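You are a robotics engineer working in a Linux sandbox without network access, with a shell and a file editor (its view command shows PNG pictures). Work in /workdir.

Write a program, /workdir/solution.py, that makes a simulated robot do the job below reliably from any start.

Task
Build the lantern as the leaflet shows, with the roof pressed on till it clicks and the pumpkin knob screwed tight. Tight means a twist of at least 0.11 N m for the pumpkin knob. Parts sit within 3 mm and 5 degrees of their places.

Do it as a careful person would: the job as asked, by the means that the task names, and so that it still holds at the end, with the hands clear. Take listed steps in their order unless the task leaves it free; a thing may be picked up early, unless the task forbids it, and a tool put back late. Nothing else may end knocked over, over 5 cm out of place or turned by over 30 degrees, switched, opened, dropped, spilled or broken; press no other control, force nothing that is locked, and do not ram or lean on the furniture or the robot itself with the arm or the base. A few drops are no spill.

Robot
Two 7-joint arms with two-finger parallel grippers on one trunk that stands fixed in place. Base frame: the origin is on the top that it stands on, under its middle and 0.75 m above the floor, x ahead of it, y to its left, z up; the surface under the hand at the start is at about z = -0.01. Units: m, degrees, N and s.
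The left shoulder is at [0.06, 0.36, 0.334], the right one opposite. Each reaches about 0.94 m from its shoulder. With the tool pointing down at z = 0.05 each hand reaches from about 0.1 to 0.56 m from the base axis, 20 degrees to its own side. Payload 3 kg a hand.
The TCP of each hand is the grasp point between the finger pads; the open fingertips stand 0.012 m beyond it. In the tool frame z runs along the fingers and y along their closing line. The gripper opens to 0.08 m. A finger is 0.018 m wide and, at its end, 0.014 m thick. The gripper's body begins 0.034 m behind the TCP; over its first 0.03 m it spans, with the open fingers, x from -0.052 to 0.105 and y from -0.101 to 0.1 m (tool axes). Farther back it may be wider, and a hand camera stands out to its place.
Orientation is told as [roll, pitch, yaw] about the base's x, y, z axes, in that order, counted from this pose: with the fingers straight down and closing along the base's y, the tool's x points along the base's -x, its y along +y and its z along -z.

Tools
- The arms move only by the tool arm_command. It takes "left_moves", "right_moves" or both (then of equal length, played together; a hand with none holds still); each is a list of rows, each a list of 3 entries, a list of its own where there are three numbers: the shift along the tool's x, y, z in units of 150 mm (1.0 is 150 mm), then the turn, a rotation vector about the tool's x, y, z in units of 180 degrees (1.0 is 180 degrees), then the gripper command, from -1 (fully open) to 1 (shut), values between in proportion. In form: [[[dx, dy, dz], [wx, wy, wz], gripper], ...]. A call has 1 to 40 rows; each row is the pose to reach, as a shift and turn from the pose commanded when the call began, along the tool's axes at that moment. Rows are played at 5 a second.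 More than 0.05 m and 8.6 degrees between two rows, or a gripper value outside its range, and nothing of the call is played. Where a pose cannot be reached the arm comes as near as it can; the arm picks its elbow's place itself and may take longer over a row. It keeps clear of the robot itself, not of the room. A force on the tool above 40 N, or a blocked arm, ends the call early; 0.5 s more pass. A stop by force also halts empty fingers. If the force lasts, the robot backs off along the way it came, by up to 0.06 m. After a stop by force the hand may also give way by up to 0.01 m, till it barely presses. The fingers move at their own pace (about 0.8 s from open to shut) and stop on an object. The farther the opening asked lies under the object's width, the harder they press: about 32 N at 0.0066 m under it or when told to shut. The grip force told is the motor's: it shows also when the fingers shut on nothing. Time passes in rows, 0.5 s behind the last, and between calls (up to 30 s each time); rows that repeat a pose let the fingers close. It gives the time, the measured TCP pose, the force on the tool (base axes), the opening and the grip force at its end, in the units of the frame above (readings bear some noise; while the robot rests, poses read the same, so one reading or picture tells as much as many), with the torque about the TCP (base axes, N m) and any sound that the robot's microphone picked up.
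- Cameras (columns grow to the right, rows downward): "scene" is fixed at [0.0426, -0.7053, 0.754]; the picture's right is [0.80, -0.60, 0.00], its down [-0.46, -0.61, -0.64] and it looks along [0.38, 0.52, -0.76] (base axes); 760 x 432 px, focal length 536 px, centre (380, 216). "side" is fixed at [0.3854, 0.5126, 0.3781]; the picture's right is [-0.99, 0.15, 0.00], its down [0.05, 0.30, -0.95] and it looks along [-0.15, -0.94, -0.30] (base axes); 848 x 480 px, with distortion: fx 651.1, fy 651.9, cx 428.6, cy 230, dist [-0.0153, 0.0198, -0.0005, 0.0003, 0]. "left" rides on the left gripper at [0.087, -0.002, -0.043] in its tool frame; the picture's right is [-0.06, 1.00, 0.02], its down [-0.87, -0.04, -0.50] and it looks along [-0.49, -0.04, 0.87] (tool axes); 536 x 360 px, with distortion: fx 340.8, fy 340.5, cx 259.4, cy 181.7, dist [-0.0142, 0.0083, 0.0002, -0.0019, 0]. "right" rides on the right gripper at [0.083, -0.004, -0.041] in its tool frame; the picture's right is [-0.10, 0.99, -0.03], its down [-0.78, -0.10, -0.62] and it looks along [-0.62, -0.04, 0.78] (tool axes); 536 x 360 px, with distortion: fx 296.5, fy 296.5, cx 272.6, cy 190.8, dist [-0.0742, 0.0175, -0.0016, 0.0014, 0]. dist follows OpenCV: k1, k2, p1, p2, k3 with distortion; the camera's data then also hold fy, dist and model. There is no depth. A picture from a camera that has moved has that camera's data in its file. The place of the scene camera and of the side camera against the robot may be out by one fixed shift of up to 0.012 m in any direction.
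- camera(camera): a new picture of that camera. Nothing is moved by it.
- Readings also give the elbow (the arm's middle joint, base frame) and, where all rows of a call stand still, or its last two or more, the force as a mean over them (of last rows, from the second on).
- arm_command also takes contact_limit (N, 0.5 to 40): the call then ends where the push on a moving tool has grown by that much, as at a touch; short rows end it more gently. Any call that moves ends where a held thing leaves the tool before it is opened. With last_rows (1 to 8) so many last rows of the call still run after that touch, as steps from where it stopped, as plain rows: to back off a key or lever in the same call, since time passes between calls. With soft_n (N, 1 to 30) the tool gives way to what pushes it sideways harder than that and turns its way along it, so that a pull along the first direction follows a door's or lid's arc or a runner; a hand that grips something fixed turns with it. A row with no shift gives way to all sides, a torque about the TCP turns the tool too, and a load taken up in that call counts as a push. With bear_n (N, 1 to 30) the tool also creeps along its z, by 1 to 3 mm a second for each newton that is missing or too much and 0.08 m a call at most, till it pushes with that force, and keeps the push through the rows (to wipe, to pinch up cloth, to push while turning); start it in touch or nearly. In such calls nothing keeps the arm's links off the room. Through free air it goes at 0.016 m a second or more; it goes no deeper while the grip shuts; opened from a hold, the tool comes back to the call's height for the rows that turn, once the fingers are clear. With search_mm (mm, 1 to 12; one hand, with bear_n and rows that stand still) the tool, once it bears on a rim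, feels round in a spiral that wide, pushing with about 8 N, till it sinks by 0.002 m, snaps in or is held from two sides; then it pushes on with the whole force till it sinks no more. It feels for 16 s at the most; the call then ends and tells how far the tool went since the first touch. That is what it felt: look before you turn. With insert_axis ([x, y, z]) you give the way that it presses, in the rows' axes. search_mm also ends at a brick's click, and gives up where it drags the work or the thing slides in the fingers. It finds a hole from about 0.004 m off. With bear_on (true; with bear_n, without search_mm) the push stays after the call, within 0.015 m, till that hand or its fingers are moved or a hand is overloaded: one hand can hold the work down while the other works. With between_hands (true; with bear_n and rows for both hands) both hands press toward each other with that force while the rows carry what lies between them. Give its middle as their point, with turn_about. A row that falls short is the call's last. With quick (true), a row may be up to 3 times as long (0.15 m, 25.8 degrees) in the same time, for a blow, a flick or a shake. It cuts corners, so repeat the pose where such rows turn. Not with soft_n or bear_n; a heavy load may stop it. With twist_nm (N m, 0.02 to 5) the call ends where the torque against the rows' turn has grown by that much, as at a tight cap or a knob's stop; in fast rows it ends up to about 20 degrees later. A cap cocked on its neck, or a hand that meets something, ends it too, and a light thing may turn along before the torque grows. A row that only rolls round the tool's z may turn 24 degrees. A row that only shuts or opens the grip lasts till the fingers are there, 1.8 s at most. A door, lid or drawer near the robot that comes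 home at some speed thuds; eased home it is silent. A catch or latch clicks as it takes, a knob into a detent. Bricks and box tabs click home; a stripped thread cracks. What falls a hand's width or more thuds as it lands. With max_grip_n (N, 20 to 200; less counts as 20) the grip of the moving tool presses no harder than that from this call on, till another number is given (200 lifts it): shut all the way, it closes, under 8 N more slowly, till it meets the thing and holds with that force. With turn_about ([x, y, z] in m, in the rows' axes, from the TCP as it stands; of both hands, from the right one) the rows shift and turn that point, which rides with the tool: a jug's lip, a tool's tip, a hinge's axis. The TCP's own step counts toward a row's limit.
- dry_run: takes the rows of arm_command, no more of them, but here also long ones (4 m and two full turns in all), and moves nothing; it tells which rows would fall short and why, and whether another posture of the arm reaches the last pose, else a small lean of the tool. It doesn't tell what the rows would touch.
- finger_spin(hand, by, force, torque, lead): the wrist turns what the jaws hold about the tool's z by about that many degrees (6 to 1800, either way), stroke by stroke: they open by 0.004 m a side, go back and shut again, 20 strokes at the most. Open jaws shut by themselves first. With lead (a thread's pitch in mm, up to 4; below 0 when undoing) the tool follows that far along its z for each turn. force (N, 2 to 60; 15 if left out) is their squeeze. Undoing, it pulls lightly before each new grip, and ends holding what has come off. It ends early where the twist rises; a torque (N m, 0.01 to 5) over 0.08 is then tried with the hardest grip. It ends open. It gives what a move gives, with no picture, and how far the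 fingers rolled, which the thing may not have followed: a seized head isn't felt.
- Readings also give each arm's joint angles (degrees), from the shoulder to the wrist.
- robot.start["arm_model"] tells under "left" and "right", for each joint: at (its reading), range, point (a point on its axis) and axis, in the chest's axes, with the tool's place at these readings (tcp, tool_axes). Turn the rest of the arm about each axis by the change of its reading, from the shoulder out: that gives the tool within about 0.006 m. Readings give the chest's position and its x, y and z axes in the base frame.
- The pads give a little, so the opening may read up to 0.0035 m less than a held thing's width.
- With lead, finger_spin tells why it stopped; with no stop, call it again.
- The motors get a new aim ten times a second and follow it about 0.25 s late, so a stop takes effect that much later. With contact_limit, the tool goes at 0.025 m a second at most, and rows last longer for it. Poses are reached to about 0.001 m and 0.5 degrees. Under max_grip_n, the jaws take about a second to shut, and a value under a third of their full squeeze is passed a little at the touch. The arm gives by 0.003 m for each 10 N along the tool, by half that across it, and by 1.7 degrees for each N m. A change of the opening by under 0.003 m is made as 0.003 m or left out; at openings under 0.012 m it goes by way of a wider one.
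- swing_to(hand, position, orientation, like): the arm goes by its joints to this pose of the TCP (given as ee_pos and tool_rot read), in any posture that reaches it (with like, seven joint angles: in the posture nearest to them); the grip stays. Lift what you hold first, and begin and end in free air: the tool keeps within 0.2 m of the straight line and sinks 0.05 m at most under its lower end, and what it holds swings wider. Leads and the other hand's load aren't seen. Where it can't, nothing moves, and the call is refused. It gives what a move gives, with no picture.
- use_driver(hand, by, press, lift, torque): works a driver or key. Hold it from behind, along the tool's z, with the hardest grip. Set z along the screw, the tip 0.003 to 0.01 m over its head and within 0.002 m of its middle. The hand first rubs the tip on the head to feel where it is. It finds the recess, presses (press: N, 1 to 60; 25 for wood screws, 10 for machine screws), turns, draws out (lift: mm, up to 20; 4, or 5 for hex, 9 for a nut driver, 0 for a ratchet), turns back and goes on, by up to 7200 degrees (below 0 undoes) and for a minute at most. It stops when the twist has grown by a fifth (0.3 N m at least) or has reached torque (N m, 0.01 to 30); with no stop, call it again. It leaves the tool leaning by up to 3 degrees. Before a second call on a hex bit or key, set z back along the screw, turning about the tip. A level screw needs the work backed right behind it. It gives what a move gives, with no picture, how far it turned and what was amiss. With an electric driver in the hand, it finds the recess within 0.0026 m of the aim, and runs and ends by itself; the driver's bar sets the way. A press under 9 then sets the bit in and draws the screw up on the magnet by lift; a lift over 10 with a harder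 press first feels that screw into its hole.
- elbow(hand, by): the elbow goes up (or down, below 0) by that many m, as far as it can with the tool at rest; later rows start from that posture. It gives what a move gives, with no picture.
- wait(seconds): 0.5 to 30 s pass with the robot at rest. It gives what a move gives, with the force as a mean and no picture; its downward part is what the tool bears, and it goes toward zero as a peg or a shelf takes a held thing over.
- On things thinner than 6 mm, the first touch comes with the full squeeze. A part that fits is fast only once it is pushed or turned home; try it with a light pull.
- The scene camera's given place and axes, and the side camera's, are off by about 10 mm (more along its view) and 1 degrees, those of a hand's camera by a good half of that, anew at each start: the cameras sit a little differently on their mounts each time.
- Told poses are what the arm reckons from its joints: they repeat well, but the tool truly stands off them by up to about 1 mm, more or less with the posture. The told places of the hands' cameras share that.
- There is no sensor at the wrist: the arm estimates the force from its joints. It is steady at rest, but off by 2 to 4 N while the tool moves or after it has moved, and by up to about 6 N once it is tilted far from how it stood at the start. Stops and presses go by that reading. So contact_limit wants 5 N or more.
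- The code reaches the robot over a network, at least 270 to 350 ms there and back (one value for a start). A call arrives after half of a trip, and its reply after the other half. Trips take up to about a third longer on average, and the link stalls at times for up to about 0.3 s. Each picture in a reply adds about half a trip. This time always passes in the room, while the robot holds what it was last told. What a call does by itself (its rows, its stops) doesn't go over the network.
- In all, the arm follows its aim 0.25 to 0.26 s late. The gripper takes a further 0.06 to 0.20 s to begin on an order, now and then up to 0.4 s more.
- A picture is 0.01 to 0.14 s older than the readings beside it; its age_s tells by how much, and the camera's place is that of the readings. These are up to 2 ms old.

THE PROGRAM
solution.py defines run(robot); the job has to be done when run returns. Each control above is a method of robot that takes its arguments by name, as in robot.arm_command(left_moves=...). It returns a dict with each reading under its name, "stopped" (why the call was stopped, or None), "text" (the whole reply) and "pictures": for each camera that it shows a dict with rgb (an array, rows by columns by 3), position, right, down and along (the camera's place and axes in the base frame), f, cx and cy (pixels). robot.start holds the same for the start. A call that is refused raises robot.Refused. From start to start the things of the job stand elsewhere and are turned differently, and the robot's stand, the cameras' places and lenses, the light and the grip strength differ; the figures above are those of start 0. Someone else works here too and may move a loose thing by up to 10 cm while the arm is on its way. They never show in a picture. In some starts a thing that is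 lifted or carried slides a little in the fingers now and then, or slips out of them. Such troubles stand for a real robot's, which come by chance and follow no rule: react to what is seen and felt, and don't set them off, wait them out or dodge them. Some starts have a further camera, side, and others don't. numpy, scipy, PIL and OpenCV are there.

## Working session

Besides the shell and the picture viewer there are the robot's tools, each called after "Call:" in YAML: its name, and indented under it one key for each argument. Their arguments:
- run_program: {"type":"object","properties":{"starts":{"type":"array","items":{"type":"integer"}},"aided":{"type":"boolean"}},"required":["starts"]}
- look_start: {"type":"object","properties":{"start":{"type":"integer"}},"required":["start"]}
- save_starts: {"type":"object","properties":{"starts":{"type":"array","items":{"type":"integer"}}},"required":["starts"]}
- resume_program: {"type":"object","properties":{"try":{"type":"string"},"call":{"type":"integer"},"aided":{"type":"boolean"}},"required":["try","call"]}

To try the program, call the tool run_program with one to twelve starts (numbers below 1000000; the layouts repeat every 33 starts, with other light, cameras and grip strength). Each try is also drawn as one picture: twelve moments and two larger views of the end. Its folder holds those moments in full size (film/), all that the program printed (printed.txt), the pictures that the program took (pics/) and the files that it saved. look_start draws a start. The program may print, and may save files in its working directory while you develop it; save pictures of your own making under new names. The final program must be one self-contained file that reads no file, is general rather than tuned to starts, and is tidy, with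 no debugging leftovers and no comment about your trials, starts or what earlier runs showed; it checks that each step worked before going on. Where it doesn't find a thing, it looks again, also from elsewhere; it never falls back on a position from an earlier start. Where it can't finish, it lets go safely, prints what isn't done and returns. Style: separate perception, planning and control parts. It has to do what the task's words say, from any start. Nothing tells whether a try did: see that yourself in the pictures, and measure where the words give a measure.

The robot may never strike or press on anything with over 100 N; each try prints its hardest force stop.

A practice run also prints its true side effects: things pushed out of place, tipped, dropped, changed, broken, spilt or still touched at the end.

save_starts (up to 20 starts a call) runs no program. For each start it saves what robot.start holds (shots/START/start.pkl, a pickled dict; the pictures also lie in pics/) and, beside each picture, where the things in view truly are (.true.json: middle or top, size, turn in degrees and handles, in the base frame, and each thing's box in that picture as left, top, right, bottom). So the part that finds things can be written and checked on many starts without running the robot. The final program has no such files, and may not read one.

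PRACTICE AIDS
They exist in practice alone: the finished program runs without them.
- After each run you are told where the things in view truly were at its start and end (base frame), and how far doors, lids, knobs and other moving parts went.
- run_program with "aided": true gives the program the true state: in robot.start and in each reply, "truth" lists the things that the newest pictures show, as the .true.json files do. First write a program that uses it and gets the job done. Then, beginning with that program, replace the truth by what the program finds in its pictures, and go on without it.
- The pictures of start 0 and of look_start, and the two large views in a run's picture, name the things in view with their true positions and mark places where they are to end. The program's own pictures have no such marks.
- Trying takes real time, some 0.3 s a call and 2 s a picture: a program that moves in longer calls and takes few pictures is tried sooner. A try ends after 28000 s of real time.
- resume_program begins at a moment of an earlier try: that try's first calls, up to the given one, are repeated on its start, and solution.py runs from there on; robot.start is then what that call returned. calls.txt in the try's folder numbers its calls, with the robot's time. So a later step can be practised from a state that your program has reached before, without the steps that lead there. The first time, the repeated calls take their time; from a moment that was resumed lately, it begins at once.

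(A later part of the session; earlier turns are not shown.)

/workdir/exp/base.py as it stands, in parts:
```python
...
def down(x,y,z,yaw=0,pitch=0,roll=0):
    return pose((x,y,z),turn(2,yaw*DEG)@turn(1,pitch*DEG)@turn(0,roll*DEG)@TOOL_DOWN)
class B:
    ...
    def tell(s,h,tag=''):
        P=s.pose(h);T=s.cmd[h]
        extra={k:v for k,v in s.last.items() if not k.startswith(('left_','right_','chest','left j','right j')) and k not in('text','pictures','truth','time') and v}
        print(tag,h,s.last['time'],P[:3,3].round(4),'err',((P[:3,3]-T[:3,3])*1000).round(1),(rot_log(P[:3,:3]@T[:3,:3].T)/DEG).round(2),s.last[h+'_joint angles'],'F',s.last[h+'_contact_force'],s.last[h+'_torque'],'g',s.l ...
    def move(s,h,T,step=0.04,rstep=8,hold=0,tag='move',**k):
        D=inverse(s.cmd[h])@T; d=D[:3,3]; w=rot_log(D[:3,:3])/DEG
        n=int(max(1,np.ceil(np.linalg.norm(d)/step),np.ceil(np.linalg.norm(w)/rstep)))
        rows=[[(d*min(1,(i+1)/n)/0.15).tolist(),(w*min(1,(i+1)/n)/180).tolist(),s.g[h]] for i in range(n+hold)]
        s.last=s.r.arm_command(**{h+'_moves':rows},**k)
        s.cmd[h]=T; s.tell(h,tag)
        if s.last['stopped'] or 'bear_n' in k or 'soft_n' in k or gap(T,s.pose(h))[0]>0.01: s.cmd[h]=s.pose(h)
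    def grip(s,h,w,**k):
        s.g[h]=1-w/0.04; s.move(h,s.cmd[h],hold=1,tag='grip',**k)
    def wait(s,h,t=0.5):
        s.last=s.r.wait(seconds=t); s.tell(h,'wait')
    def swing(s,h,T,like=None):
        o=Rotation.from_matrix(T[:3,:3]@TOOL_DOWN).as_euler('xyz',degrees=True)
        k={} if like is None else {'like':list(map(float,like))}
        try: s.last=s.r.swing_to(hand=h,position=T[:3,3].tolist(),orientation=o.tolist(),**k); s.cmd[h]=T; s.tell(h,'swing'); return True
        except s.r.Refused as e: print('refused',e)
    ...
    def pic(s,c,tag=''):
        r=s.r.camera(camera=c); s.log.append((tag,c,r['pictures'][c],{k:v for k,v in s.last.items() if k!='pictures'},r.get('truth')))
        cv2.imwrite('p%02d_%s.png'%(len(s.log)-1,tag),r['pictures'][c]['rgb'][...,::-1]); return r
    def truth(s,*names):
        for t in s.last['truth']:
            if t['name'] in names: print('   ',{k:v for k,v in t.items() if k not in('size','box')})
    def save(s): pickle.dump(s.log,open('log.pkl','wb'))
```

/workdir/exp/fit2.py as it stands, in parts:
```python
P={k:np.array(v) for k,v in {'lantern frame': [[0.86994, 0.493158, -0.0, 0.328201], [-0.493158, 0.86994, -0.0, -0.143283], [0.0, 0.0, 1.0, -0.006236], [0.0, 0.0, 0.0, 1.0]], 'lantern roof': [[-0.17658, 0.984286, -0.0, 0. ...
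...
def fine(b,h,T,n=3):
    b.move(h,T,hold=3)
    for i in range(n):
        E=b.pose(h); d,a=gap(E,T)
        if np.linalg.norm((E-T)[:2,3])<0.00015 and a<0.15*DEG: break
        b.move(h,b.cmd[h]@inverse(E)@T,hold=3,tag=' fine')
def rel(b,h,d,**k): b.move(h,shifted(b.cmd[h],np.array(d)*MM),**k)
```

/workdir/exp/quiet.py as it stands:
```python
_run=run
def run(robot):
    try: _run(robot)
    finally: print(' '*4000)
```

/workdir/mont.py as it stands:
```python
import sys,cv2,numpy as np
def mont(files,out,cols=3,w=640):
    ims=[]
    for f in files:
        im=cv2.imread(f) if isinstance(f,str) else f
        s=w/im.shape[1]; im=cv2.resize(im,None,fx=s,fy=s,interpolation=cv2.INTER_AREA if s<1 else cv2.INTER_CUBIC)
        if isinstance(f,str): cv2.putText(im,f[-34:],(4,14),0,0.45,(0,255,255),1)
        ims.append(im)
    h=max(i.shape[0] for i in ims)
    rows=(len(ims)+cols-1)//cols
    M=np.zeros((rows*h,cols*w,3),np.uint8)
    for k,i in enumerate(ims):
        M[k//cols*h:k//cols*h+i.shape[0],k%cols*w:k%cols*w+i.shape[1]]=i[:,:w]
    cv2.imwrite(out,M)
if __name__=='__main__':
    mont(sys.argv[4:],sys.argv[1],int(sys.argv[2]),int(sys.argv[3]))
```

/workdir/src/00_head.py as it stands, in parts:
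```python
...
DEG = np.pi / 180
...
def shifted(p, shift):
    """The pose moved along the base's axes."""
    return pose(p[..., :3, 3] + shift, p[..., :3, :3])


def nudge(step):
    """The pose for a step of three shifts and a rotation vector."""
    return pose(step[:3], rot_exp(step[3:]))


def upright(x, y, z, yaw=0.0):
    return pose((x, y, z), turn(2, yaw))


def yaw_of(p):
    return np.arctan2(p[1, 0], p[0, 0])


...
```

View /workdir/v/m1.jpg

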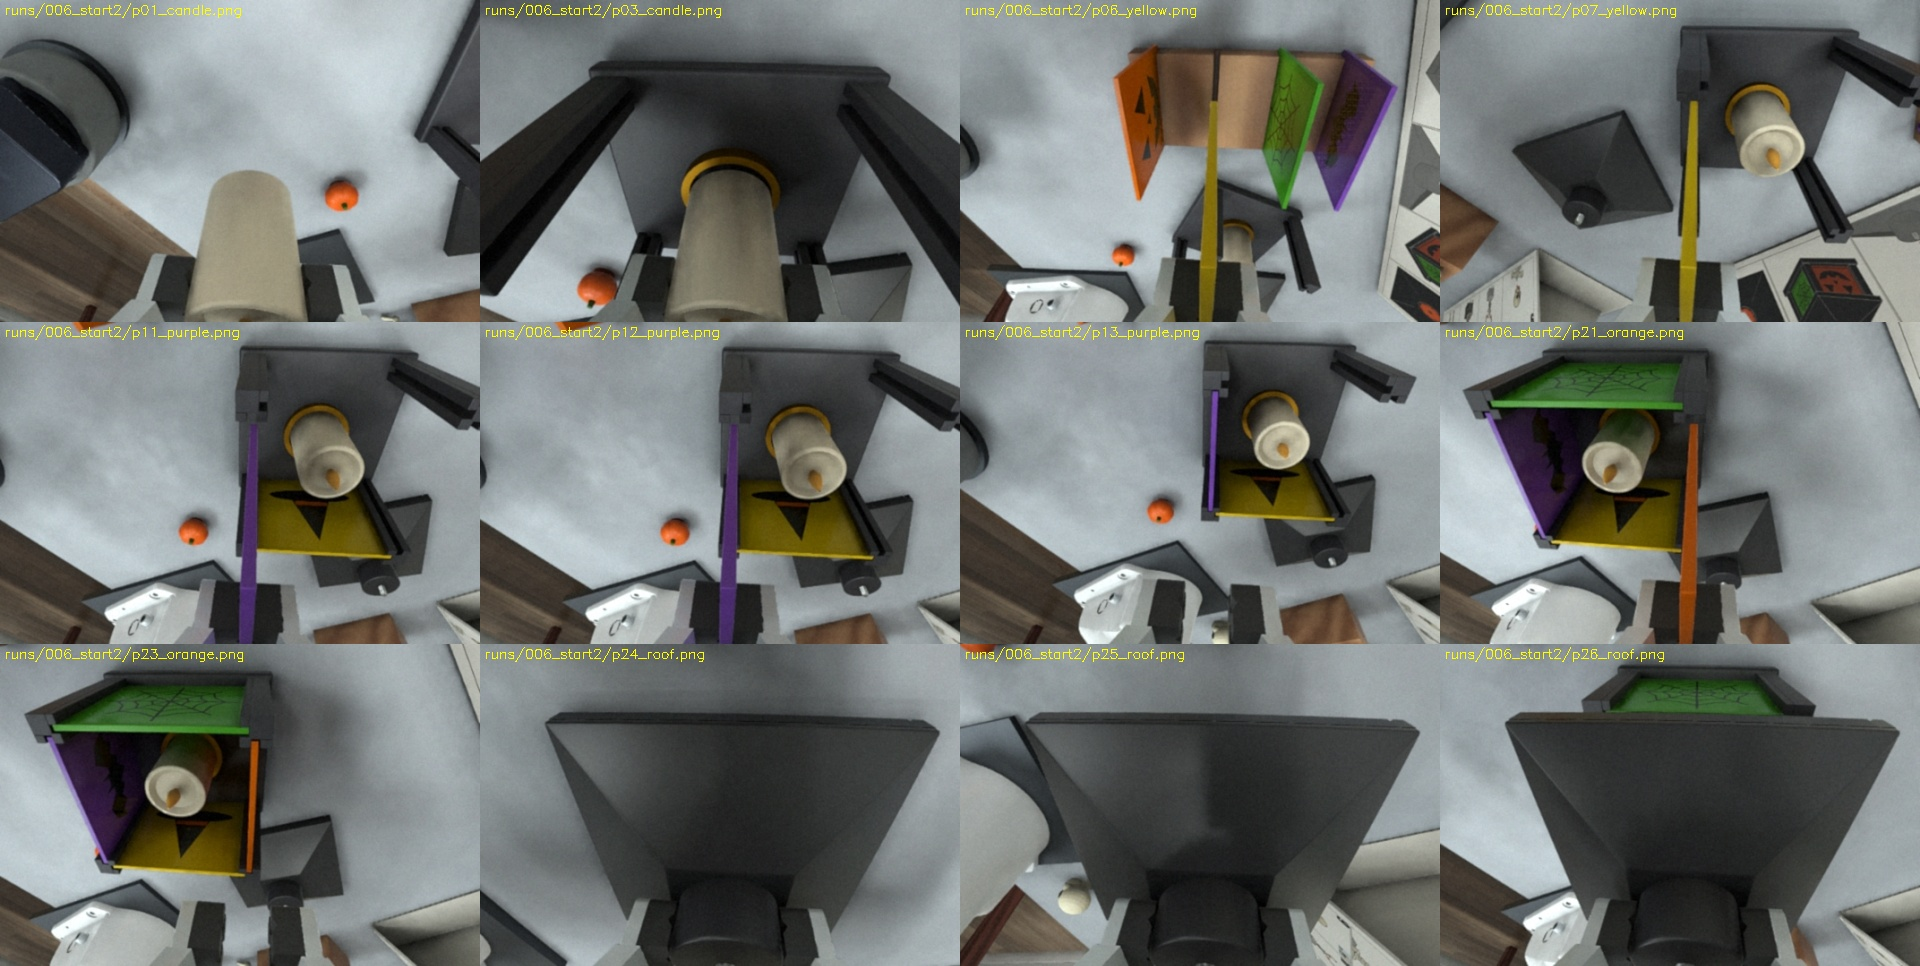

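```bash
cd /workdir; cat > exp/e3.py <<'E'
def rows(b,h,offs,tag,**k):
    R=[[(np.array(o[:3])/0.15).tolist(),(np.array(o[3:])/np.pi).tolist(),b.g[h]] for o in offs]
    b.last=b.r.arm_command(**{h+'_moves':R},**k); b.cmd[h]=b.cmd[h]@nudge(np.array(offs[-1])); b.tell(h,tag)
def run(robot):
    b=B(robot); h='left'
    F=P['lantern frame']; fx,fy=F[:2,3]; fyaw=yaw_of(F)/DEG; fy-=.0004
    b.move(h,down(.38,-.1,.3,-90)); b.move(h,down(.38,-.1,.3,-90,-50))
    b.swing('right',down(.51,-.36,.466)); b.swing('right',down(0.38,-0.3,0.26,90,-55),[0,0,0,130,0,60,-90]); b.wait('right'); b.pic('right','under')
    b.swing('right',down(.51,-.46,.5))
    b.move(h,down(fx,fy,Z+.177,fyaw-90),hold=2); b.pic(h,'roof')
    rng=np.random.default_rng(0)
    for per,n in ((2,12),(3,12),(4,16),(5,25)):
      for rep in range(2):
        b.move(h,down(fx+rng.normal()*.02,fy+rng.normal()*.02,Z+.177,fyaw-90+rng.normal()*20),hold=2)
        rows(b,h,[np.array([.0015*np.cos(a),.0015*np.sin(a),.001*np.cos(a+1),.012*np.cos(a+2),.012*np.sin(a+2),.015*np.cos(a)])*max(0,1-i/n) for i in range(n+2) for a in [2*np.pi*i/per]],'  dither%d'%per)
    fine(b,h,down(fx,fy,Z+.047+.095,fyaw-90)); b.pic(h,'roof')
    for i in range(9): rel(b,h,[0,0,-2],hold=2,tag='probe'); b.truth('lantern roof')
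    print(b.last['text'][-300:])
    rel(b,h,[0,0,6],hold=2); b.grip(h,.06); rel(b,h,[0,0,60],hold=2); b.pic(h,'roof'); b.pic('scene','s'); b.truth('lantern roof','lantern frame')
    x,y=P['pumpkin knob'][:2,3]
    b.move(h,down(x,y,Z+.2,-150)); b.move(h,down(x,y,Z+.014,-150),hold=3); b.grip(h,0,max_grip_n=30); b.pic(h,'knob'); rel(b,h,[0,0,180],hold=2);  b.pic(h,'knob'); b.truth('pumpkin knob')
    b.move(h,down(fx,fy,Z+.2,-30),hold=2); b.pic(h,'knob')
    b.save()
E
cat src/00_head.py src/30_arm.py exp/base.py exp/fit2.py exp/e3.py exp/quiet.py > solution.py; cat > pr <<'E'
#!/bin/bash
sed -E 's/\[(-?[0-9.]+, ){6}-?[0-9.]+\]//; s/ left//; s/  +/ /g' $(ls -d runs/* | tail -1)/printed.txt | cut -c1-${1:-260}
E
chmod +x pr
```

```text
(no output)
```

Call:
resume_program:
  try: "runs/006_start2"
  call: 156
  aided: true

```text
start 2: the program ran to its end; ended at 351 s after 52 calls; force stops 2, the hardest at 49 N; side effects: none; picture: runs/007_start2/film.png
truly, at the start (base frame, m): lantern frame middle [0.328, -0.143, 0.039], turned -30.0 degrees; battery candle middle [0.143, -0.075, 0.028], turned 46.0 degrees; orange pane middle [0.27, 0.025, 0.037], turned 84.0 degrees; green pane middle [0.366, 0.015, 0.037], turned 84.0 degrees; purple pane middle [0.407, 0.01, 0.037], turned -96.0 degrees; yellow pane middle [0.316, 0.02, 0.037], turned -96.0 degrees; lantern roof middle [0.332, -0.311, 0.024], turned -100.0 degrees; pumpkin knob middle [0.176, -0.197, 0.007], turned 163.0 degrees; lantern leaflet middle [0.593, -0.085, 0.125], turned -77.0 degrees; skeleton arm middle [0.316, -0.529, 0.088], turned -84.0 degrees; skeleton leaflet middle [0.527, -0.667, 0.125], turned -79.0 degrees; thumb knob middle [0.417, 0.125, 0.012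], turned 98.0 degrees; limb holder middle [0.272, -0.537, 0.028], turned -84.0 degrees; pane holder middle [0.341, 0.018, 0.002], turned -96.0 degrees; sweet dish middle [0.435, 0.253, 0.007], turned 97.0 degrees; green spider leg middle [0.337, 0.211, 0.025], turned -84.0 degrees
truly, at the end (base frame, m): lantern frame middle [0.328, -0.144, 0.039], turned -30.0 degrees; battery candle middle [0.328, -0.144, 0.042], turned 47.0 degrees; orange pane middle [0.369, -0.168, 0.045], turned 61.0 degrees; green pane middle [0.352, -0.102, 0.045], turned 151.0 degrees; purple pane middle [0.286, -0.12, 0.045], turned -119.0 degrees; yellow pane middle [0.305, -0.185, 0.045], turned -30.0 degrees; lantern roof middle [0.328, -0.143, 0.116], turned -113.0 degrees; pumpkin knob middle [0.176, -0.197, 0.007], turned 163.0 degrees; pane holder middle [0.341, 0.017, 0.002], turned -96.0 degrees; lantern leaflet middle [0.593, -0.085, 0.125], turned -77.0 degrees; thumb knob middle [0.417, 0.125, 0.012], turned 98.0 degrees; green spider leg middle [0.295, 0.207, 0.025], turned -84.0 degrees; green spider leg middle [0.253, 0.203, 0.025], turned -84.0 degrees; green spider leg middle [0.337, 0.211, 0.025], turned -84.0 degrees; green spider leg middle [0.211, 0.198, 0.025], turned -84.0 degrees; skeleton arm middle [0.316, -0.529, 0.088], turned -84.0 degrees
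```

```bash
cd /workdir; ./pr 330| grep -v '^move 2[4-9]' | sed "s/'name': //;s/'centre': //"; python3 - <<'E'
import cv2,glob,numpy as np
from mont import mont
f=sorted(glob.glob('runs/007_start2/p0*.png'))
a=cv2.imread(f[0]); a=(255*(a/255.)**0.5).astype(np.uint8)
mont([a,f[2],f[3],f[4]],'v/m1.jpg',2,900)
E
```

```text
swing right 248.7 [ 0.5101 -0.3601 0.4654] err [ 0.1 -0.1 -0.6] [-0. 0.2 0.1] F [3.4, -0.9, -1.3] [0.16, 0.53, 0.04] g 0.0801 0.1 
swing right 252.6 [ 0.3796 -0.2997 0.2599] err [-0.4 0.3 -0.1] [ 0. -0.23 0.17] F [1.4, -0.1, -1.4] [0.15, 0.22, 0.12] g 0.0801 0.0 
wait right 254.0 [ 0.3797 -0.2998 0.26 ] err [-0.3 0.2 0. ] [ 0. -0.11 0.14] F [1.4, -0.1, -1.6] [0.15, 0.23, 0.14] g 0.0801 0.1 
swing right 258.1 [ 0.5101 -0.4603 0.5 ] err [ 0.1 -0.3 0. ] [ 0.1 0.1 -0.2] F [2.7, -1.0, 0.0] [0.11, 0.49, 0.07] g 0.0801 0.1 
 dither2 266.6 [ 0.3307 -0.1465 0.1696] err [-0. -0.2 0. ] [ 0.04 -0.22 -0.36] F [0.0, -1.1, -1.2] [0.19, -0.08, -0.07] g 0.0348 35.6 
 dither2 271.7 [ 0.3302 -0.1544 0.1699] err [-0.1 -0. 0.3] [ 0.11 -0.26 -0.18] F [0.1, -0.7, -0.7] [0.14, 0.03, -0.11] g 0.0348 34.9 
 dither3 277.1 [ 0.354 -0.1244 0.1699] err [-0.3 0.3 0.3] [-0.14 -0. -0.28] F [-0.4, -0.4, -2.3] [-0.06, -0.2, 0.05] g 0.0348 35.4 
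 dither3 282.4 [ 0.3028 -0.1556 0.1696] err [-0.1 0.5 0. ] [-0.1 -0.18 -0.18] F [0.1, 0.2, -0.4] [0.03, 0.16, -0.29] g 0.0348 35.1 
 dither4 288.9 [ 0.2814 -0.1476 0.1697] err [-0.3 0.5 0.1] [-0.05 -0.28 -0.43] F [-1.0, -0.4, 0.0] [0.11, 0.08, -0.18] g 0.0348 35.5 
 dither4 295.2 [ 0.3133 -0.1544 0.1698] err [-0.3 0.2 0.2] [ 0.08 -0.06 -0.53] F [0.0, -0.1, -0.8] [0.02, -0.06, -0.18] g 0.0348 35.6 
 dither5 302.9 [ 0.3365 -0.1229 0.1701] err [ 0.1 -0.1 0.5] [ 0.12 -0.19 -0.38] F [0.2, -0.8, -1.4] [0.18, -0.02, -0.1] g 0.0348 35.7 
move 304.6 [ 0.3557 -0.1574 0.1699] err [ 0.2 -0.4 0.3] [ 0.22 0.01 -0.48] F [-0.5, 0.2, -2.0] [-0.01, 0.05, -0.05] g 0.0348 34.5 
 dither5 310.8 [ 0.3556 -0.1574 0.1699] err [ 0.1 -0.4 0.3] [-0.04 -0.09 -0.38] F [0.6, -0.1, -1.2] [0.15, 0.07, -0.08] g 0.0348 34.8 
move 312.7 [ 0.3285 -0.1437 0.1362] err [ 0.3 -0. 1.6] [-0.06 -0.31 -0.15] F [1.8, -0.4, 3.1] [0.17, 0.27, 0.06] g 0.0348 34.9 
 fine 314.3 [ 0.3282 -0.1438 0.1361] err [ 0.3 -0.1 3.1] [-0.11 -0.4 -0.3 ] F [-0.6, 2.0, 8.1] [0.16, 0.03, -0.01] g 0.0348 34.8 
 fine 315.9 [ 0.3282 -0.1438 0.1361] err [ 0.3 -0.3 4.6] [-0.11 -0.4 -0.46] F [-0.7, 2.7, 10.5] [0.2, 0.2, -0.14] g 0.0348 35.1 
 fine 317.6 [ 0.3282 -0.1439 0.1361] err [ 0.3 -0.5 6.1] [-0.2 -0.35 -0.71] F [0.9, 3.6, 15.1] [0.26, 0.42, -0.08] g 0.0348 34.9 
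probe 319.5 [ 0.3281 -0.1439 0.1359] err [ 0.2 -0.5 7.9] [-0.2 -0.35 -0.71] F [0.6, 4.0, 16.1] [0.23, 0.05, 0.03] g 0.0348 34.6 
 {'lantern roof', [0.328, -0.144, 0.116], 'yaw': -114.0, 'tilt': 0, 'foot_top_z': [0.085, 0.147]}
probe 320.9 [ 0.3281 -0.1439 0.1359] err [ 0.2 -0.5 9.9] [-0.2 -0.35 -0.71] F [-0.8, 3.6, 21.2] [0.31, 0.31, -0.1] g 0.0348 34.3 
 {'lantern roof', [0.328, -0.144, 0.116], 'yaw': -114.0, 'tilt': 0, 'foot_top_z': [0.085, 0.147]}
probe 322.3 [ 0.3281 -0.1439 0.1359] err [ 0.2 -0.5 11.9] [-0.2 -0.35 -0.71] F [-1.9, 5.6, 25.7] [0.3, 0.26, -0.09] g 0.0348 34.8 
 {'lantern roof', [0.328, -0.144, 0.116], 'yaw': -114.0, 'tilt': 0, 'foot_top_z': [0.085, 0.147]}
probe 323.7 [ 0.3281 -0.1441 0.135 ] err [ 0. -0.2 1.1] [-0.14 -0.04 -0.2 ] F [-2.6, 7.4, 29.3] [0.28, 0.25, -0.15] g 0.0348 35.2 
 {'lantern roof', [0.328, -0.144, 0.116], 'yaw': -114.0, 'tilt': 0, 'foot_top_z': [0.085, 0.147]}
probe 325.2 [ 0.3279 -0.1444 0.1336] err [-0.2 -0.5 1.7] [-0.14 -0.04 -0.2 ] F [-2.5, 7.1, 30.1] [0.26, 0.22, -0.19] g 0.0348 35.0 
 {'lantern roof', [0.328, -0.144, 0.116], 'yaw': -114.0, 'tilt': 0, 'foot_top_z': [0.085, 0.147]}
probe 326.6 [ 0.3278 -0.1447 0.13 ] err [-0.3 -0.8 0.1] [-0.05 -0.09 -0.3 ] F [-4.7, 7.5, 30.2] [0.43, 0.3, -0.16] g 0.0354 36.0 
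 {'lantern roof', [0.328, -0.144, 0.116], 'yaw': -114.0, 'tilt': 0, 'foot_top_z': [0.085, 0.147]}
probe 328.1 [ 0.3278 -0.1447 0.13 ] err [-0.3 -0.8 2.1] [-0.05 -0.09 -0.3 ] F [-5.4, 9.2, 32.5] [0.23, 0.01, -0.11] g 0.0354 35.9 
 {'lantern roof', [0.328, -0.144, 0.116], 'yaw': -114.0, 'tilt': 0, 'foot_top_z': [0.085, 0.147]}
probe 329.5 [ 0.3278 -0.1447 0.1299] err [-0.3 -0.8 4. ] [-0.05 -0.09 -0.3 ] F [-6.2, 11.5, 37.8] [0.16, 0.32, -0.24] g 0.0354 36.0 
 {'lantern roof', [0.328, -0.144, 0.116], 'yaw': -114.0, 'tilt': 0, 'foot_top_z': [0.085, 0.147]}
probe 330.7 [ 0.3278 -0.1445 0.1297] err [-0.3 -0.6 5.8] [-0. 0. -0.2] F [0.1, -0.7, 3.1] [0.36, 0.08, -0.14] g 0.0354 35.7 {'stopped': 'stopped in row 2 (left hand): the force on the tool passed its limit at 44 N (the readings are from after the stop); the commanded pose is now the measured one', 'stops so far': '1, the hardest
 {'lantern roof', [0.328, -0.144, 0.116], 'yaw': -114.0, 'tilt': 0, 'foot_top_z': [0.085, 0.147]}
est position: [-0.0001, -0.0002, 0.334]
chest axes: [[1.0, 0.0, 0.0], [0.0, 1.0, 0.0], [0.0, 0.0, 1.0]]
stops so far: 1, the hardest at 44 N
stopped in row 2 (left hand): the force on the tool passed its limit at 44 N (the readings are from after the stop); the commanded pose is now the measured one
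move 332.1 [ 0.3272 -0.1445 0.1361] err [-0.6 0. 0.4] [-0.05 -0.09 0. ] F [-0.1, 0.2, -1.8] [0.0, 0.22, -0.2] g 0.0354 35.7 {'stops so far': '1, the hardest at 44 N'}
grip 333.6 [ 0.3272 -0.1445 0.1361] err [-0.6 0. 0.4] [-0.05 -0.09 -0.1 ] F [-0.2, 0.2, -0.6] [0.0, 0.21, -0.2] g 0.0603 0.0 {'stops so far': '1, the hardest at 44 N'}
move 335.2 [ 0.3276 -0.1447 0.1961] err [-0.2 -0.2 0.4] [-0.14 -0.04 0. ] F [0.1, -0.6, -2.3] [-0.06, -0.05, -0.05] g 0.0603 0.1 {'stops so far': '1, the hardest at 44 N'}
 {'lantern frame', [0.328, -0.144, 0.039], 'yaw': -29.0, 'tilt': 0, 'foot_top_z': [-0.007, 0.085]}
 {'lantern roof', [0.327, -0.143, 0.116], 'yaw': -113.0, 'tilt': 0, 'foot_top_z': [0.085, 0.147]}
move 338.2 [ 0.1753 -0.1968 0.1925] err [-0.4 0.3 -0.1] [-0.07 -0.27 -0. ] F [0.0, -0.4, -0.3] [-0.06, 0.15, -0.11] g 0.0603 0.0 {'stops so far': '1, the hardest at 44 N'}
move 340.1 [ 0.1761 -0.1967 0.0505] err [ 0.4 0.4 43.9] [ 0.29 -0.3 0.2 ] F [-2.1, -0.8, 1.3] [0.07, -0.17, -0.19] g 0.0603 0.2 {'stopped': 'stopped in row 6 (left hand): the force on the tool passed its limit at 49 N (the readings are from after the stop); the commanded pose is now the measured one', 'stops so far': '2, the har
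grip 343.0 [ 0.1761 -0.1973 0.0504] err [ 0. -0.6 -0.1] [-0.05 0.09 0. ] F [-0.9, -0.1, 0.9] [0.05, 0.01, -0.24] g 0.0 17.5 {'stops so far': '2, the hardest at 49 N'}
move 345.3 [ 0.1764 -0.1972 0.2004] err [ 0.3 -0.5 -30.1] [-0.14 0.04 -0. ] F [-0.5, -0.2, -1.3] [-0.13, -0.02, -0.16] g 0.0 17.2 {'left hand out of reach, approached as far as the arm can': 'row 5 (row 5: the arm would meet the other arm; short by 0.03 m and 0.0 degrees)', 'stops so far': '2, the hardest at 49 N'}
 {'pumpkin knob', [0.176, -0.197, 0.007], 'yaw': 163.0, 'tilt': 0, 'foot_top_z': [-0.007, 0.022]}
move 350.0 [ 0.3277 -0.143 0.1921] err [-0.5 0.7 -0.5] [-0.16 0.32 -0.1 ] F [-1.5, 0.2, 0.5] [-0.2, 0.02, -0.12] g 0.0 17.6 {'stops so far': '2, the hardest at 49 N'}
 
```

View /workdir/v/m1.jpg

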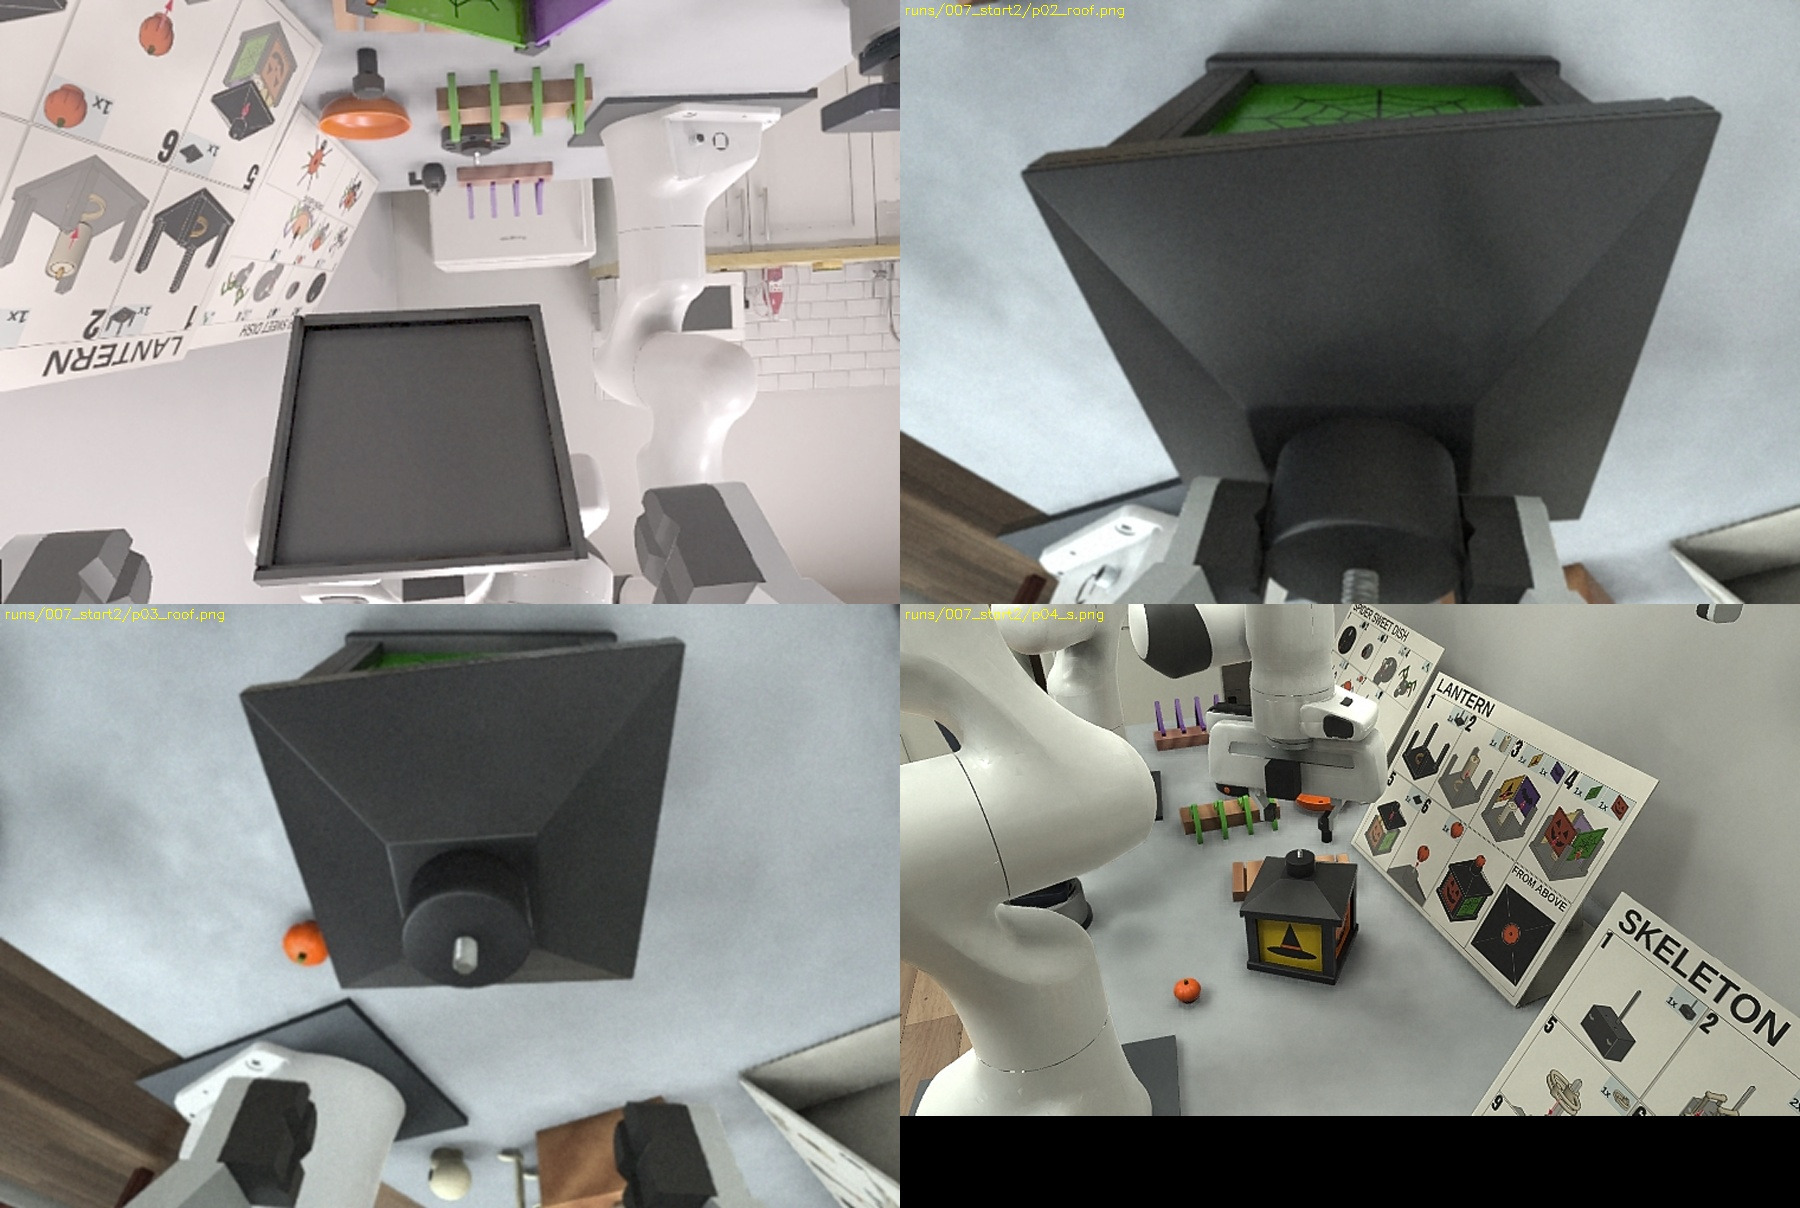

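```bash
cd /workdir; cat > exp/e3.py <<'E'
def run(robot):
    b=B(robot); h='left'
    F=P['lantern frame']; fx,fy=F[:2,3]; fyaw=yaw_of(F)/DEG; fy-=.0003
    b.swing('right',down(.3,-.65,.66,-50),[-50,-20,0,90,0,110,0])
    fine(b,h,down(fx,fy,Z+.047+.095,fyaw-90.2),1); b.pic(h,'roof')
    for i in range(9):
        rel(b,h,[0,0,-2],hold=2,tag='probe')
        if b.last[h+'_contact_force'][2]>28: break
    b.truth('lantern roof')
    rel(b,h,[0,0,8],hold=2); rel(b,h,[0,0,2],hold=2); b.grip(h,.06); rel(b,h,[0,0,60],hold=2); b.pic(h,'roof'); b.truth('lantern roof','lantern frame')
    x,y=P['pumpkin knob'][:2,3]
    b.move(h,down(x,y+.03,Z+.17,10)); b.move(h,down(x,y,Z+.1,10)); b.move(h,down(x,y,Z+.014,10),hold=3); b.grip(h,0,max_grip_n=30); b.pic(h,'knob'); rel(b,h,[0,0,60],hold=2); rel(b,h,[0,40,120],hold=2);  b.pic(h,'knob'); b.truth('pumpkin knob')
    b.move(h,down(fx,fy,Z+.2,-30),hold=2); b.pic(h,'knob')
    b.save()
E
cat src/00_head.py src/30_arm.py exp/base.py exp/fit2.py exp/e3.py exp/quiet.py > solution.py
```

```text
(no output)
```

Call:
resume_program:
  try: "runs/006_start2"
  call: 156
  aided: true

```text
start 2: the program ran to its end; ended at 286 s after 28 calls; force stops 0; side effects: lantern knob is still touched; picture: runs/008_start2/film.png
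truly, at the start (base frame, m): lantern frame middle [0.328, -0.143, 0.039], turned -30.0 degrees; battery candle middle [0.143, -0.075, 0.028], turned 46.0 degrees; orange pane middle [0.27, 0.025, 0.037], turned 84.0 degrees; green pane middle [0.366, 0.015, 0.037], turned 84.0 degrees; purple pane middle [0.407, 0.01, 0.037], turned -96.0 degrees; yellow pane middle [0.316, 0.02, 0.037], turned -96.0 degrees; lantern roof middle [0.332, -0.311, 0.024], turned -100.0 degrees; pumpkin knob middle [0.176, -0.197, 0.007], turned 163.0 degrees; lantern leaflet middle [0.593, -0.085, 0.125], turned -77.0 degrees; skeleton arm middle [0.316, -0.529, 0.088], turned -84.0 degrees; skeleton leaflet middle [0.527, -0.667, 0.125], turned -79.0 degrees; thumb knob middle [0.417, 0.125, 0.012], turned 98.0 degrees; limb holder middle [0.272, -0.537, 0.028], turned -84.0 degrees; pane holder middle [0.341, 0.018, 0.002], turned -96.0 degrees; sweet dish middle [0.435, 0.253, 0.007], turned 97.0 degrees; green spider leg middle [0.337, 0.211, 0.025], turned -84.0 degrees
truly, at the end (base frame, m): lantern frame middle [0.328, -0.144, 0.039], turned -30.0 degrees; battery candle middle [0.328, -0.144, 0.042], turned 47.0 degrees; orange pane middle [0.369, -0.168, 0.045], turned 61.0 degrees; green pane middle [0.352, -0.102, 0.045], turned 150.0 degrees; purple pane middle [0.286, -0.12, 0.045], turned -119.0 degrees; yellow pane middle [0.305, -0.185, 0.045], turned -30.0 degrees; lantern roof middle [0.328, -0.144, 0.109], turned -120.0 degrees; pumpkin knob middle [0.328, -0.143, 0.193], turned 121.0 degrees; pane holder middle [0.341, 0.017, 0.002], turned -96.0 degrees; lantern leaflet middle [0.593, -0.085, 0.125], turned -77.0 degrees; thumb knob middle [0.417, 0.125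, 0.012], turned 98.0 degrees; green spider leg middle [0.295, 0.207, 0.025], turned -84.0 degrees; green spider leg middle [0.253, 0.203, 0.025], turned -84.0 degrees; green spider leg middle [0.337, 0.211, 0.025], turned -84.0 degrees; green spider leg middle [0.211, 0.198, 0.025], turned -84.0 degrees; skeleton arm middle [0.316, -0.529, 0.088], turned -84.0 degrees
```

```bash
cd /workdir; ./pr 330 | sed "s/'name': //;s/'centre': //"; tail -1 runs/008*/calls.txt
```

```text
swing right 245.0 [ 0.2996 -0.65 0.6604] err [-0.4 0. 0.4] [0.01 0.14 0. ] F [3.5, 0.0, 0.1] [0.17, 0.55, 0.15] g 0.0801 0.0 
move 246.7 [ 0.3288 -0.1426 0.1344] err [ 0.6 1. -0.2] [-0.04 0.14 -0.05] F [-0.4, 0.2, -0.2] [-0.21, -0.06, 0.04] g 0.0351 35.7 
 fine 248.3 [ 0.3283 -0.1439 0.1354] err [0.7 0.7 0.6] [-0.15 -0.26 -0.1 ] F [-0.3, 0.8, -1.5] [-0.24, -0.06, 0.05] g 0.0351 35.9 
probe 250.2 [ 0.3272 -0.1441 0.1324] err [-0.4 0.5 -0.4] [-0.15 -0.26 -0.1 ] F [-0.1, 0.7, -0.6] [-0.24, -0.08, 0.08] g 0.0351 36.3 
probe 251.6 [ 0.3271 -0.1442 0.131 ] err [-0.5 0.4 0.2] [-0.15 -0.26 -0.1 ] F [-0.5, 0.4, -0.5] [-0.2, -0.11, 0.07] g 0.0351 35.9 
probe 253.1 [ 0.3275 -0.144 0.1286] err [-0.1 0.6 -0.2] [-0.15 -0.26 -0. ] F [-0.5, 0.2, -0.6] [-0.05, -0.12, 0.17] g 0.0351 35.4 
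probe 254.5 [ 0.3275 -0.1437 0.1271] err [-0.1 0.9 0.3] [-0.15 -0.26 -0.1 ] F [-0.1, 0.0, -0.3] [-0.04, -0.11, 0.12] g 0.0351 35.5 
probe 255.9 [ 0.3278 -0.1438 0.1265] err [0.2 0.8 1.7] [-0.27 -0.07 -0.1 ] F [-0.6, 0.1, 2.7] [-0.07, -0.04, 0.09] g 0.0351 35.7 
probe 257.3 [ 0.3281 -0.1438 0.1261] err [0.5 0.8 3.3] [-0.31 0.06 -0.1 ] F [-1.2, 2.3, 7.9] [-0.1, 0.11, 0.08] g 0.0351 35.8 
probe 258.8 [ 0.3283 -0.144 0.1261] err [0.7 0.6 5.3] [-0.17 0.1 -0.1 ] F [-2.5, 4.2, 13.2] [-0.04, 0.14, 0.08] g 0.0351 36.2 
probe 260.2 [ 0.3283 -0.144 0.126 ] err [0.7 0.6 7.2] [-0.14 -0.04 -0.1 ] F [-3.1, 5.2, 15.6] [0.0, 0.13, 0.08] g 0.0351 35.9 
probe 261.7 [ 0.3282 -0.1433 0.1249] err [0.6 1.3 8.1] [-0.14 -0.04 -0.1 ] F [-3.8, 10.0, 21.9] [0.0, 0.07, 0.1] g 0.0351 35.8 {'heard': 'snap'}
 {'lantern roof', [0.328, -0.144, 0.109], 'yaw': -120.0, 'tilt': 0, 'foot_top_z': [0.078, 0.14]}
move 263.1 [ 0.3282 -0.1433 0.1249] err [0.6 1.3 0.1] [-0.14 -0.04 -0.1 ] F [-0.1, 2.3, 2.2] [-0.09, -0.05, 0.07] g 0.0351 35.3 
move 264.6 [ 0.3282 -0.1433 0.1249] err [ 0.6 1.3 -1.9] [-0.14 -0.04 -0.1 ] F [0.8, 1.5, -3.2] [-0.1, -0.09, 0.08] g 0.0351 36.3 
grip 266.2 [ 0.328 -0.1442 0.1269] err [0.4 0.4 0.1] [-0.14 -0.04 -0.1 ] F [-0.2, 0.6, -0.9] [-0.07, -0.06, -0.05] g 0.06 0.1 
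move 267.8 [ 0.3272 -0.1443 0.1867] err [-0.4 0.3 -0.1] [-0.14 -0.04 -0.1 ] F [0.9, 0.0, -0.6] [-0.03, 0.18, -0.29] g 0.06 0.0 
 {'lantern frame', [0.328, -0.144, 0.039], 'yaw': -30.0, 'tilt': 0, 'foot_top_z': [-0.007, 0.085]}
 {'lantern roof', [0.328, -0.144, 0.109], 'yaw': -120.0, 'tilt': 0, 'foot_top_z': [0.078, 0.14]}
move 272.6 [ 0.1761 -0.1663 0.1624] err [ 0.4 0.8 -0.2] [-0.06 -0.21 -0.1 ] F [0.7, -0.1, -0.7] [0.21, 0.2, -0.21] g 0.06 0.0 
move 274.0 [ 0.1755 -0.196 0.0926] err [-0.2 1.1 0. ] [ 0.03 -0.2 -0.4 ] F [-0.7, -0.3, 0.9] [-0.02, 0.23, -0.02] g 0.06 0.0 
move 276.0 [ 0.1754 -0.1957 0.0065] err [-0.3 1.4 -0.1] [-0.06 -0.21 -0.4 ] F [1.1, -0.8, 0.4] [0.03, 0.07, 0.1] g 0.06 0.0 
grip 278.4 [ 0.1755 -0.1957 0.0066] err [-0.2 1.4 0. ] [-0.06 -0.21 -0.3 ] F [1.1, -0.7, 0.4] [0.01, 0.07, 0.1] g 0.0297 28.5 
move 280.5 [ 0.1758 -0.1955 0.0663] err [ 0.1 1.6 -0.3] [-0.06 -0.21 -0.3 ] F [0.4, 0.1, -0.2] [-0.21, 0.2, -0.22] g 0.0297 28.5 
move 282.5 [ 0.1751 -0.1557 0.1864] err [-0.6 1.4 -0.2] [-0.06 -0.21 -0.3 ] F [-0.7, -1.9, -1.2] [0.32, -0.05, -0.13] g 0.0297 28.4 
 {'pumpkin knob', [0.175, -0.156, 0.187], 'yaw': 163.0, 'tilt': 0, 'foot_top_z': [0.173, 0.202]}
move 285.2 [ 0.3284 -0.143 0.1926] err [ 0.2 0.6 -0. ] [-0.1 -0.17 -0.1 ] F [-0.6, 0.3, -0.3] [0.04, -0.12, -0.03] g 0.0297 28.5 
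 
184 285.6 s camera
```

```bash
cd /workdir; cat > exp/e3.py <<'E'
def run(robot):
    b=B(robot); h='left'
    F=P['lantern frame']; fx,fy=F[:2,3]; fyaw=yaw_of(F)/DEG; fy-=.0005
    fine(b,h,down(fx,fy,.157,20),1); b.pic(h,'knob')
    for i in range(9):
        rel(b,h,[0,0,-1.5],hold=2,tag='probe')
        if b.last[h+'_contact_force'][2]>4: break
    b.truth('pumpkin knob')
    for i in range(5):
        b.move(h,b.cmd[h]@upright(0,0,0,40*DEG),hold=2,tag='turn'); b.truth('pumpkin knob')
    b.grip(h,.04); b.truth('pumpkin knob','lantern frame')
    b.move(h,shifted(b.cmd[h],[0,0,.001]),hold=2)
    for i in range(8):
        b.last=robot.finger_spin(hand=h,by=360,force=15,torque=.16,lead=1.5); b.tell(h,'spin'); b.truth('pumpkin knob','lantern frame')
    b.pic(h,'knob')
    b.save()
E
cat src/00_head.py src/30_arm.py exp/base.py exp/fit2.py exp/e3.py exp/quiet.py > solution.py
```

```text
(no output)
```

Call:
resume_program:
  try: "runs/008_start2"
  call: 184
  aided: true

```text
start 2: the program ran to its end; ended at 515 s after 24 calls; force stops 0; side effects: none; picture: runs/009_start2/film.png
truly, at the start (base frame, m): lantern frame middle [0.328, -0.143, 0.039], turned -30.0 degrees; battery candle middle [0.143, -0.075, 0.028], turned 46.0 degrees; orange pane middle [0.27, 0.025, 0.037], turned 84.0 degrees; green pane middle [0.366, 0.015, 0.037], turned 84.0 degrees; purple pane middle [0.407, 0.01, 0.037], turned -96.0 degrees; yellow pane middle [0.316, 0.02, 0.037], turned -96.0 degrees; lantern roof middle [0.332, -0.311, 0.024], turned -100.0 degrees; pumpkin knob middle [0.176, -0.197, 0.007], turned 163.0 degrees; lantern leaflet middle [0.593, -0.085, 0.125], turned -77.0 degrees; skeleton arm middle [0.316, -0.529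, 0.088], turned -84.0 degrees; skeleton leaflet middle [0.527, -0.667, 0.125], turned -79.0 degrees; thumb knob middle [0.417, 0.125, 0.012], turned 98.0 degrees; limb holder middle [0.272, -0.537, 0.028], turned -84.0 degrees; pane holder middle [0.341, 0.018, 0.002], turned -96.0 degrees; sweet dish middle [0.435, 0.253, 0.007], turned 97.0 degrees; green spider leg middle [0.337, 0.211, 0.025], turned -84.0 degrees
truly, at the end (base frame, m): lantern frame middle [0.328, -0.143, 0.039], turned -30.0 degrees; battery candle middle [0.328, -0.144, 0.042], turned 47.0 degrees; orange pane middle [0.369, -0.167, 0.045], turned 60.0 degrees; green pane middle [0.352, -0.102, 0.045], turned 150.0 degrees; purple pane middle [0.286, -0.12, 0.045], turned -120.0 degrees; yellow pane middle [0.305, -0.185, 0.045], turned -30.0 degrees; lantern roof middle [0.328, -0.143, 0.109], turned -120.0 degrees; pumpkin knob middle [0.328, -0.143, 0.146], turned 176.0 degrees; pane holder middle [0.341, 0.017, 0.002], turned -96.0 degrees; lantern leaflet middle [0.593, -0.085, 0.125], turned -77.0 degrees; thumb knob middle [0.417, 0.125, 0.012], turned 98.0 degrees; green spider leg middle [0.295, 0.207, 0.025], turned -84.0 degrees; green spider leg middle [0.253, 0.203, 0.025], turned -84.0 degrees; green spider leg middle [0.337, 0.211, 0.025], turned -84.0 degrees; green spider leg middle [0.211, 0.198, 0.025], turned -84.0 degrees; skeleton arm middle [0.316, -0.529, 0.088], turned -84.0 degrees
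```

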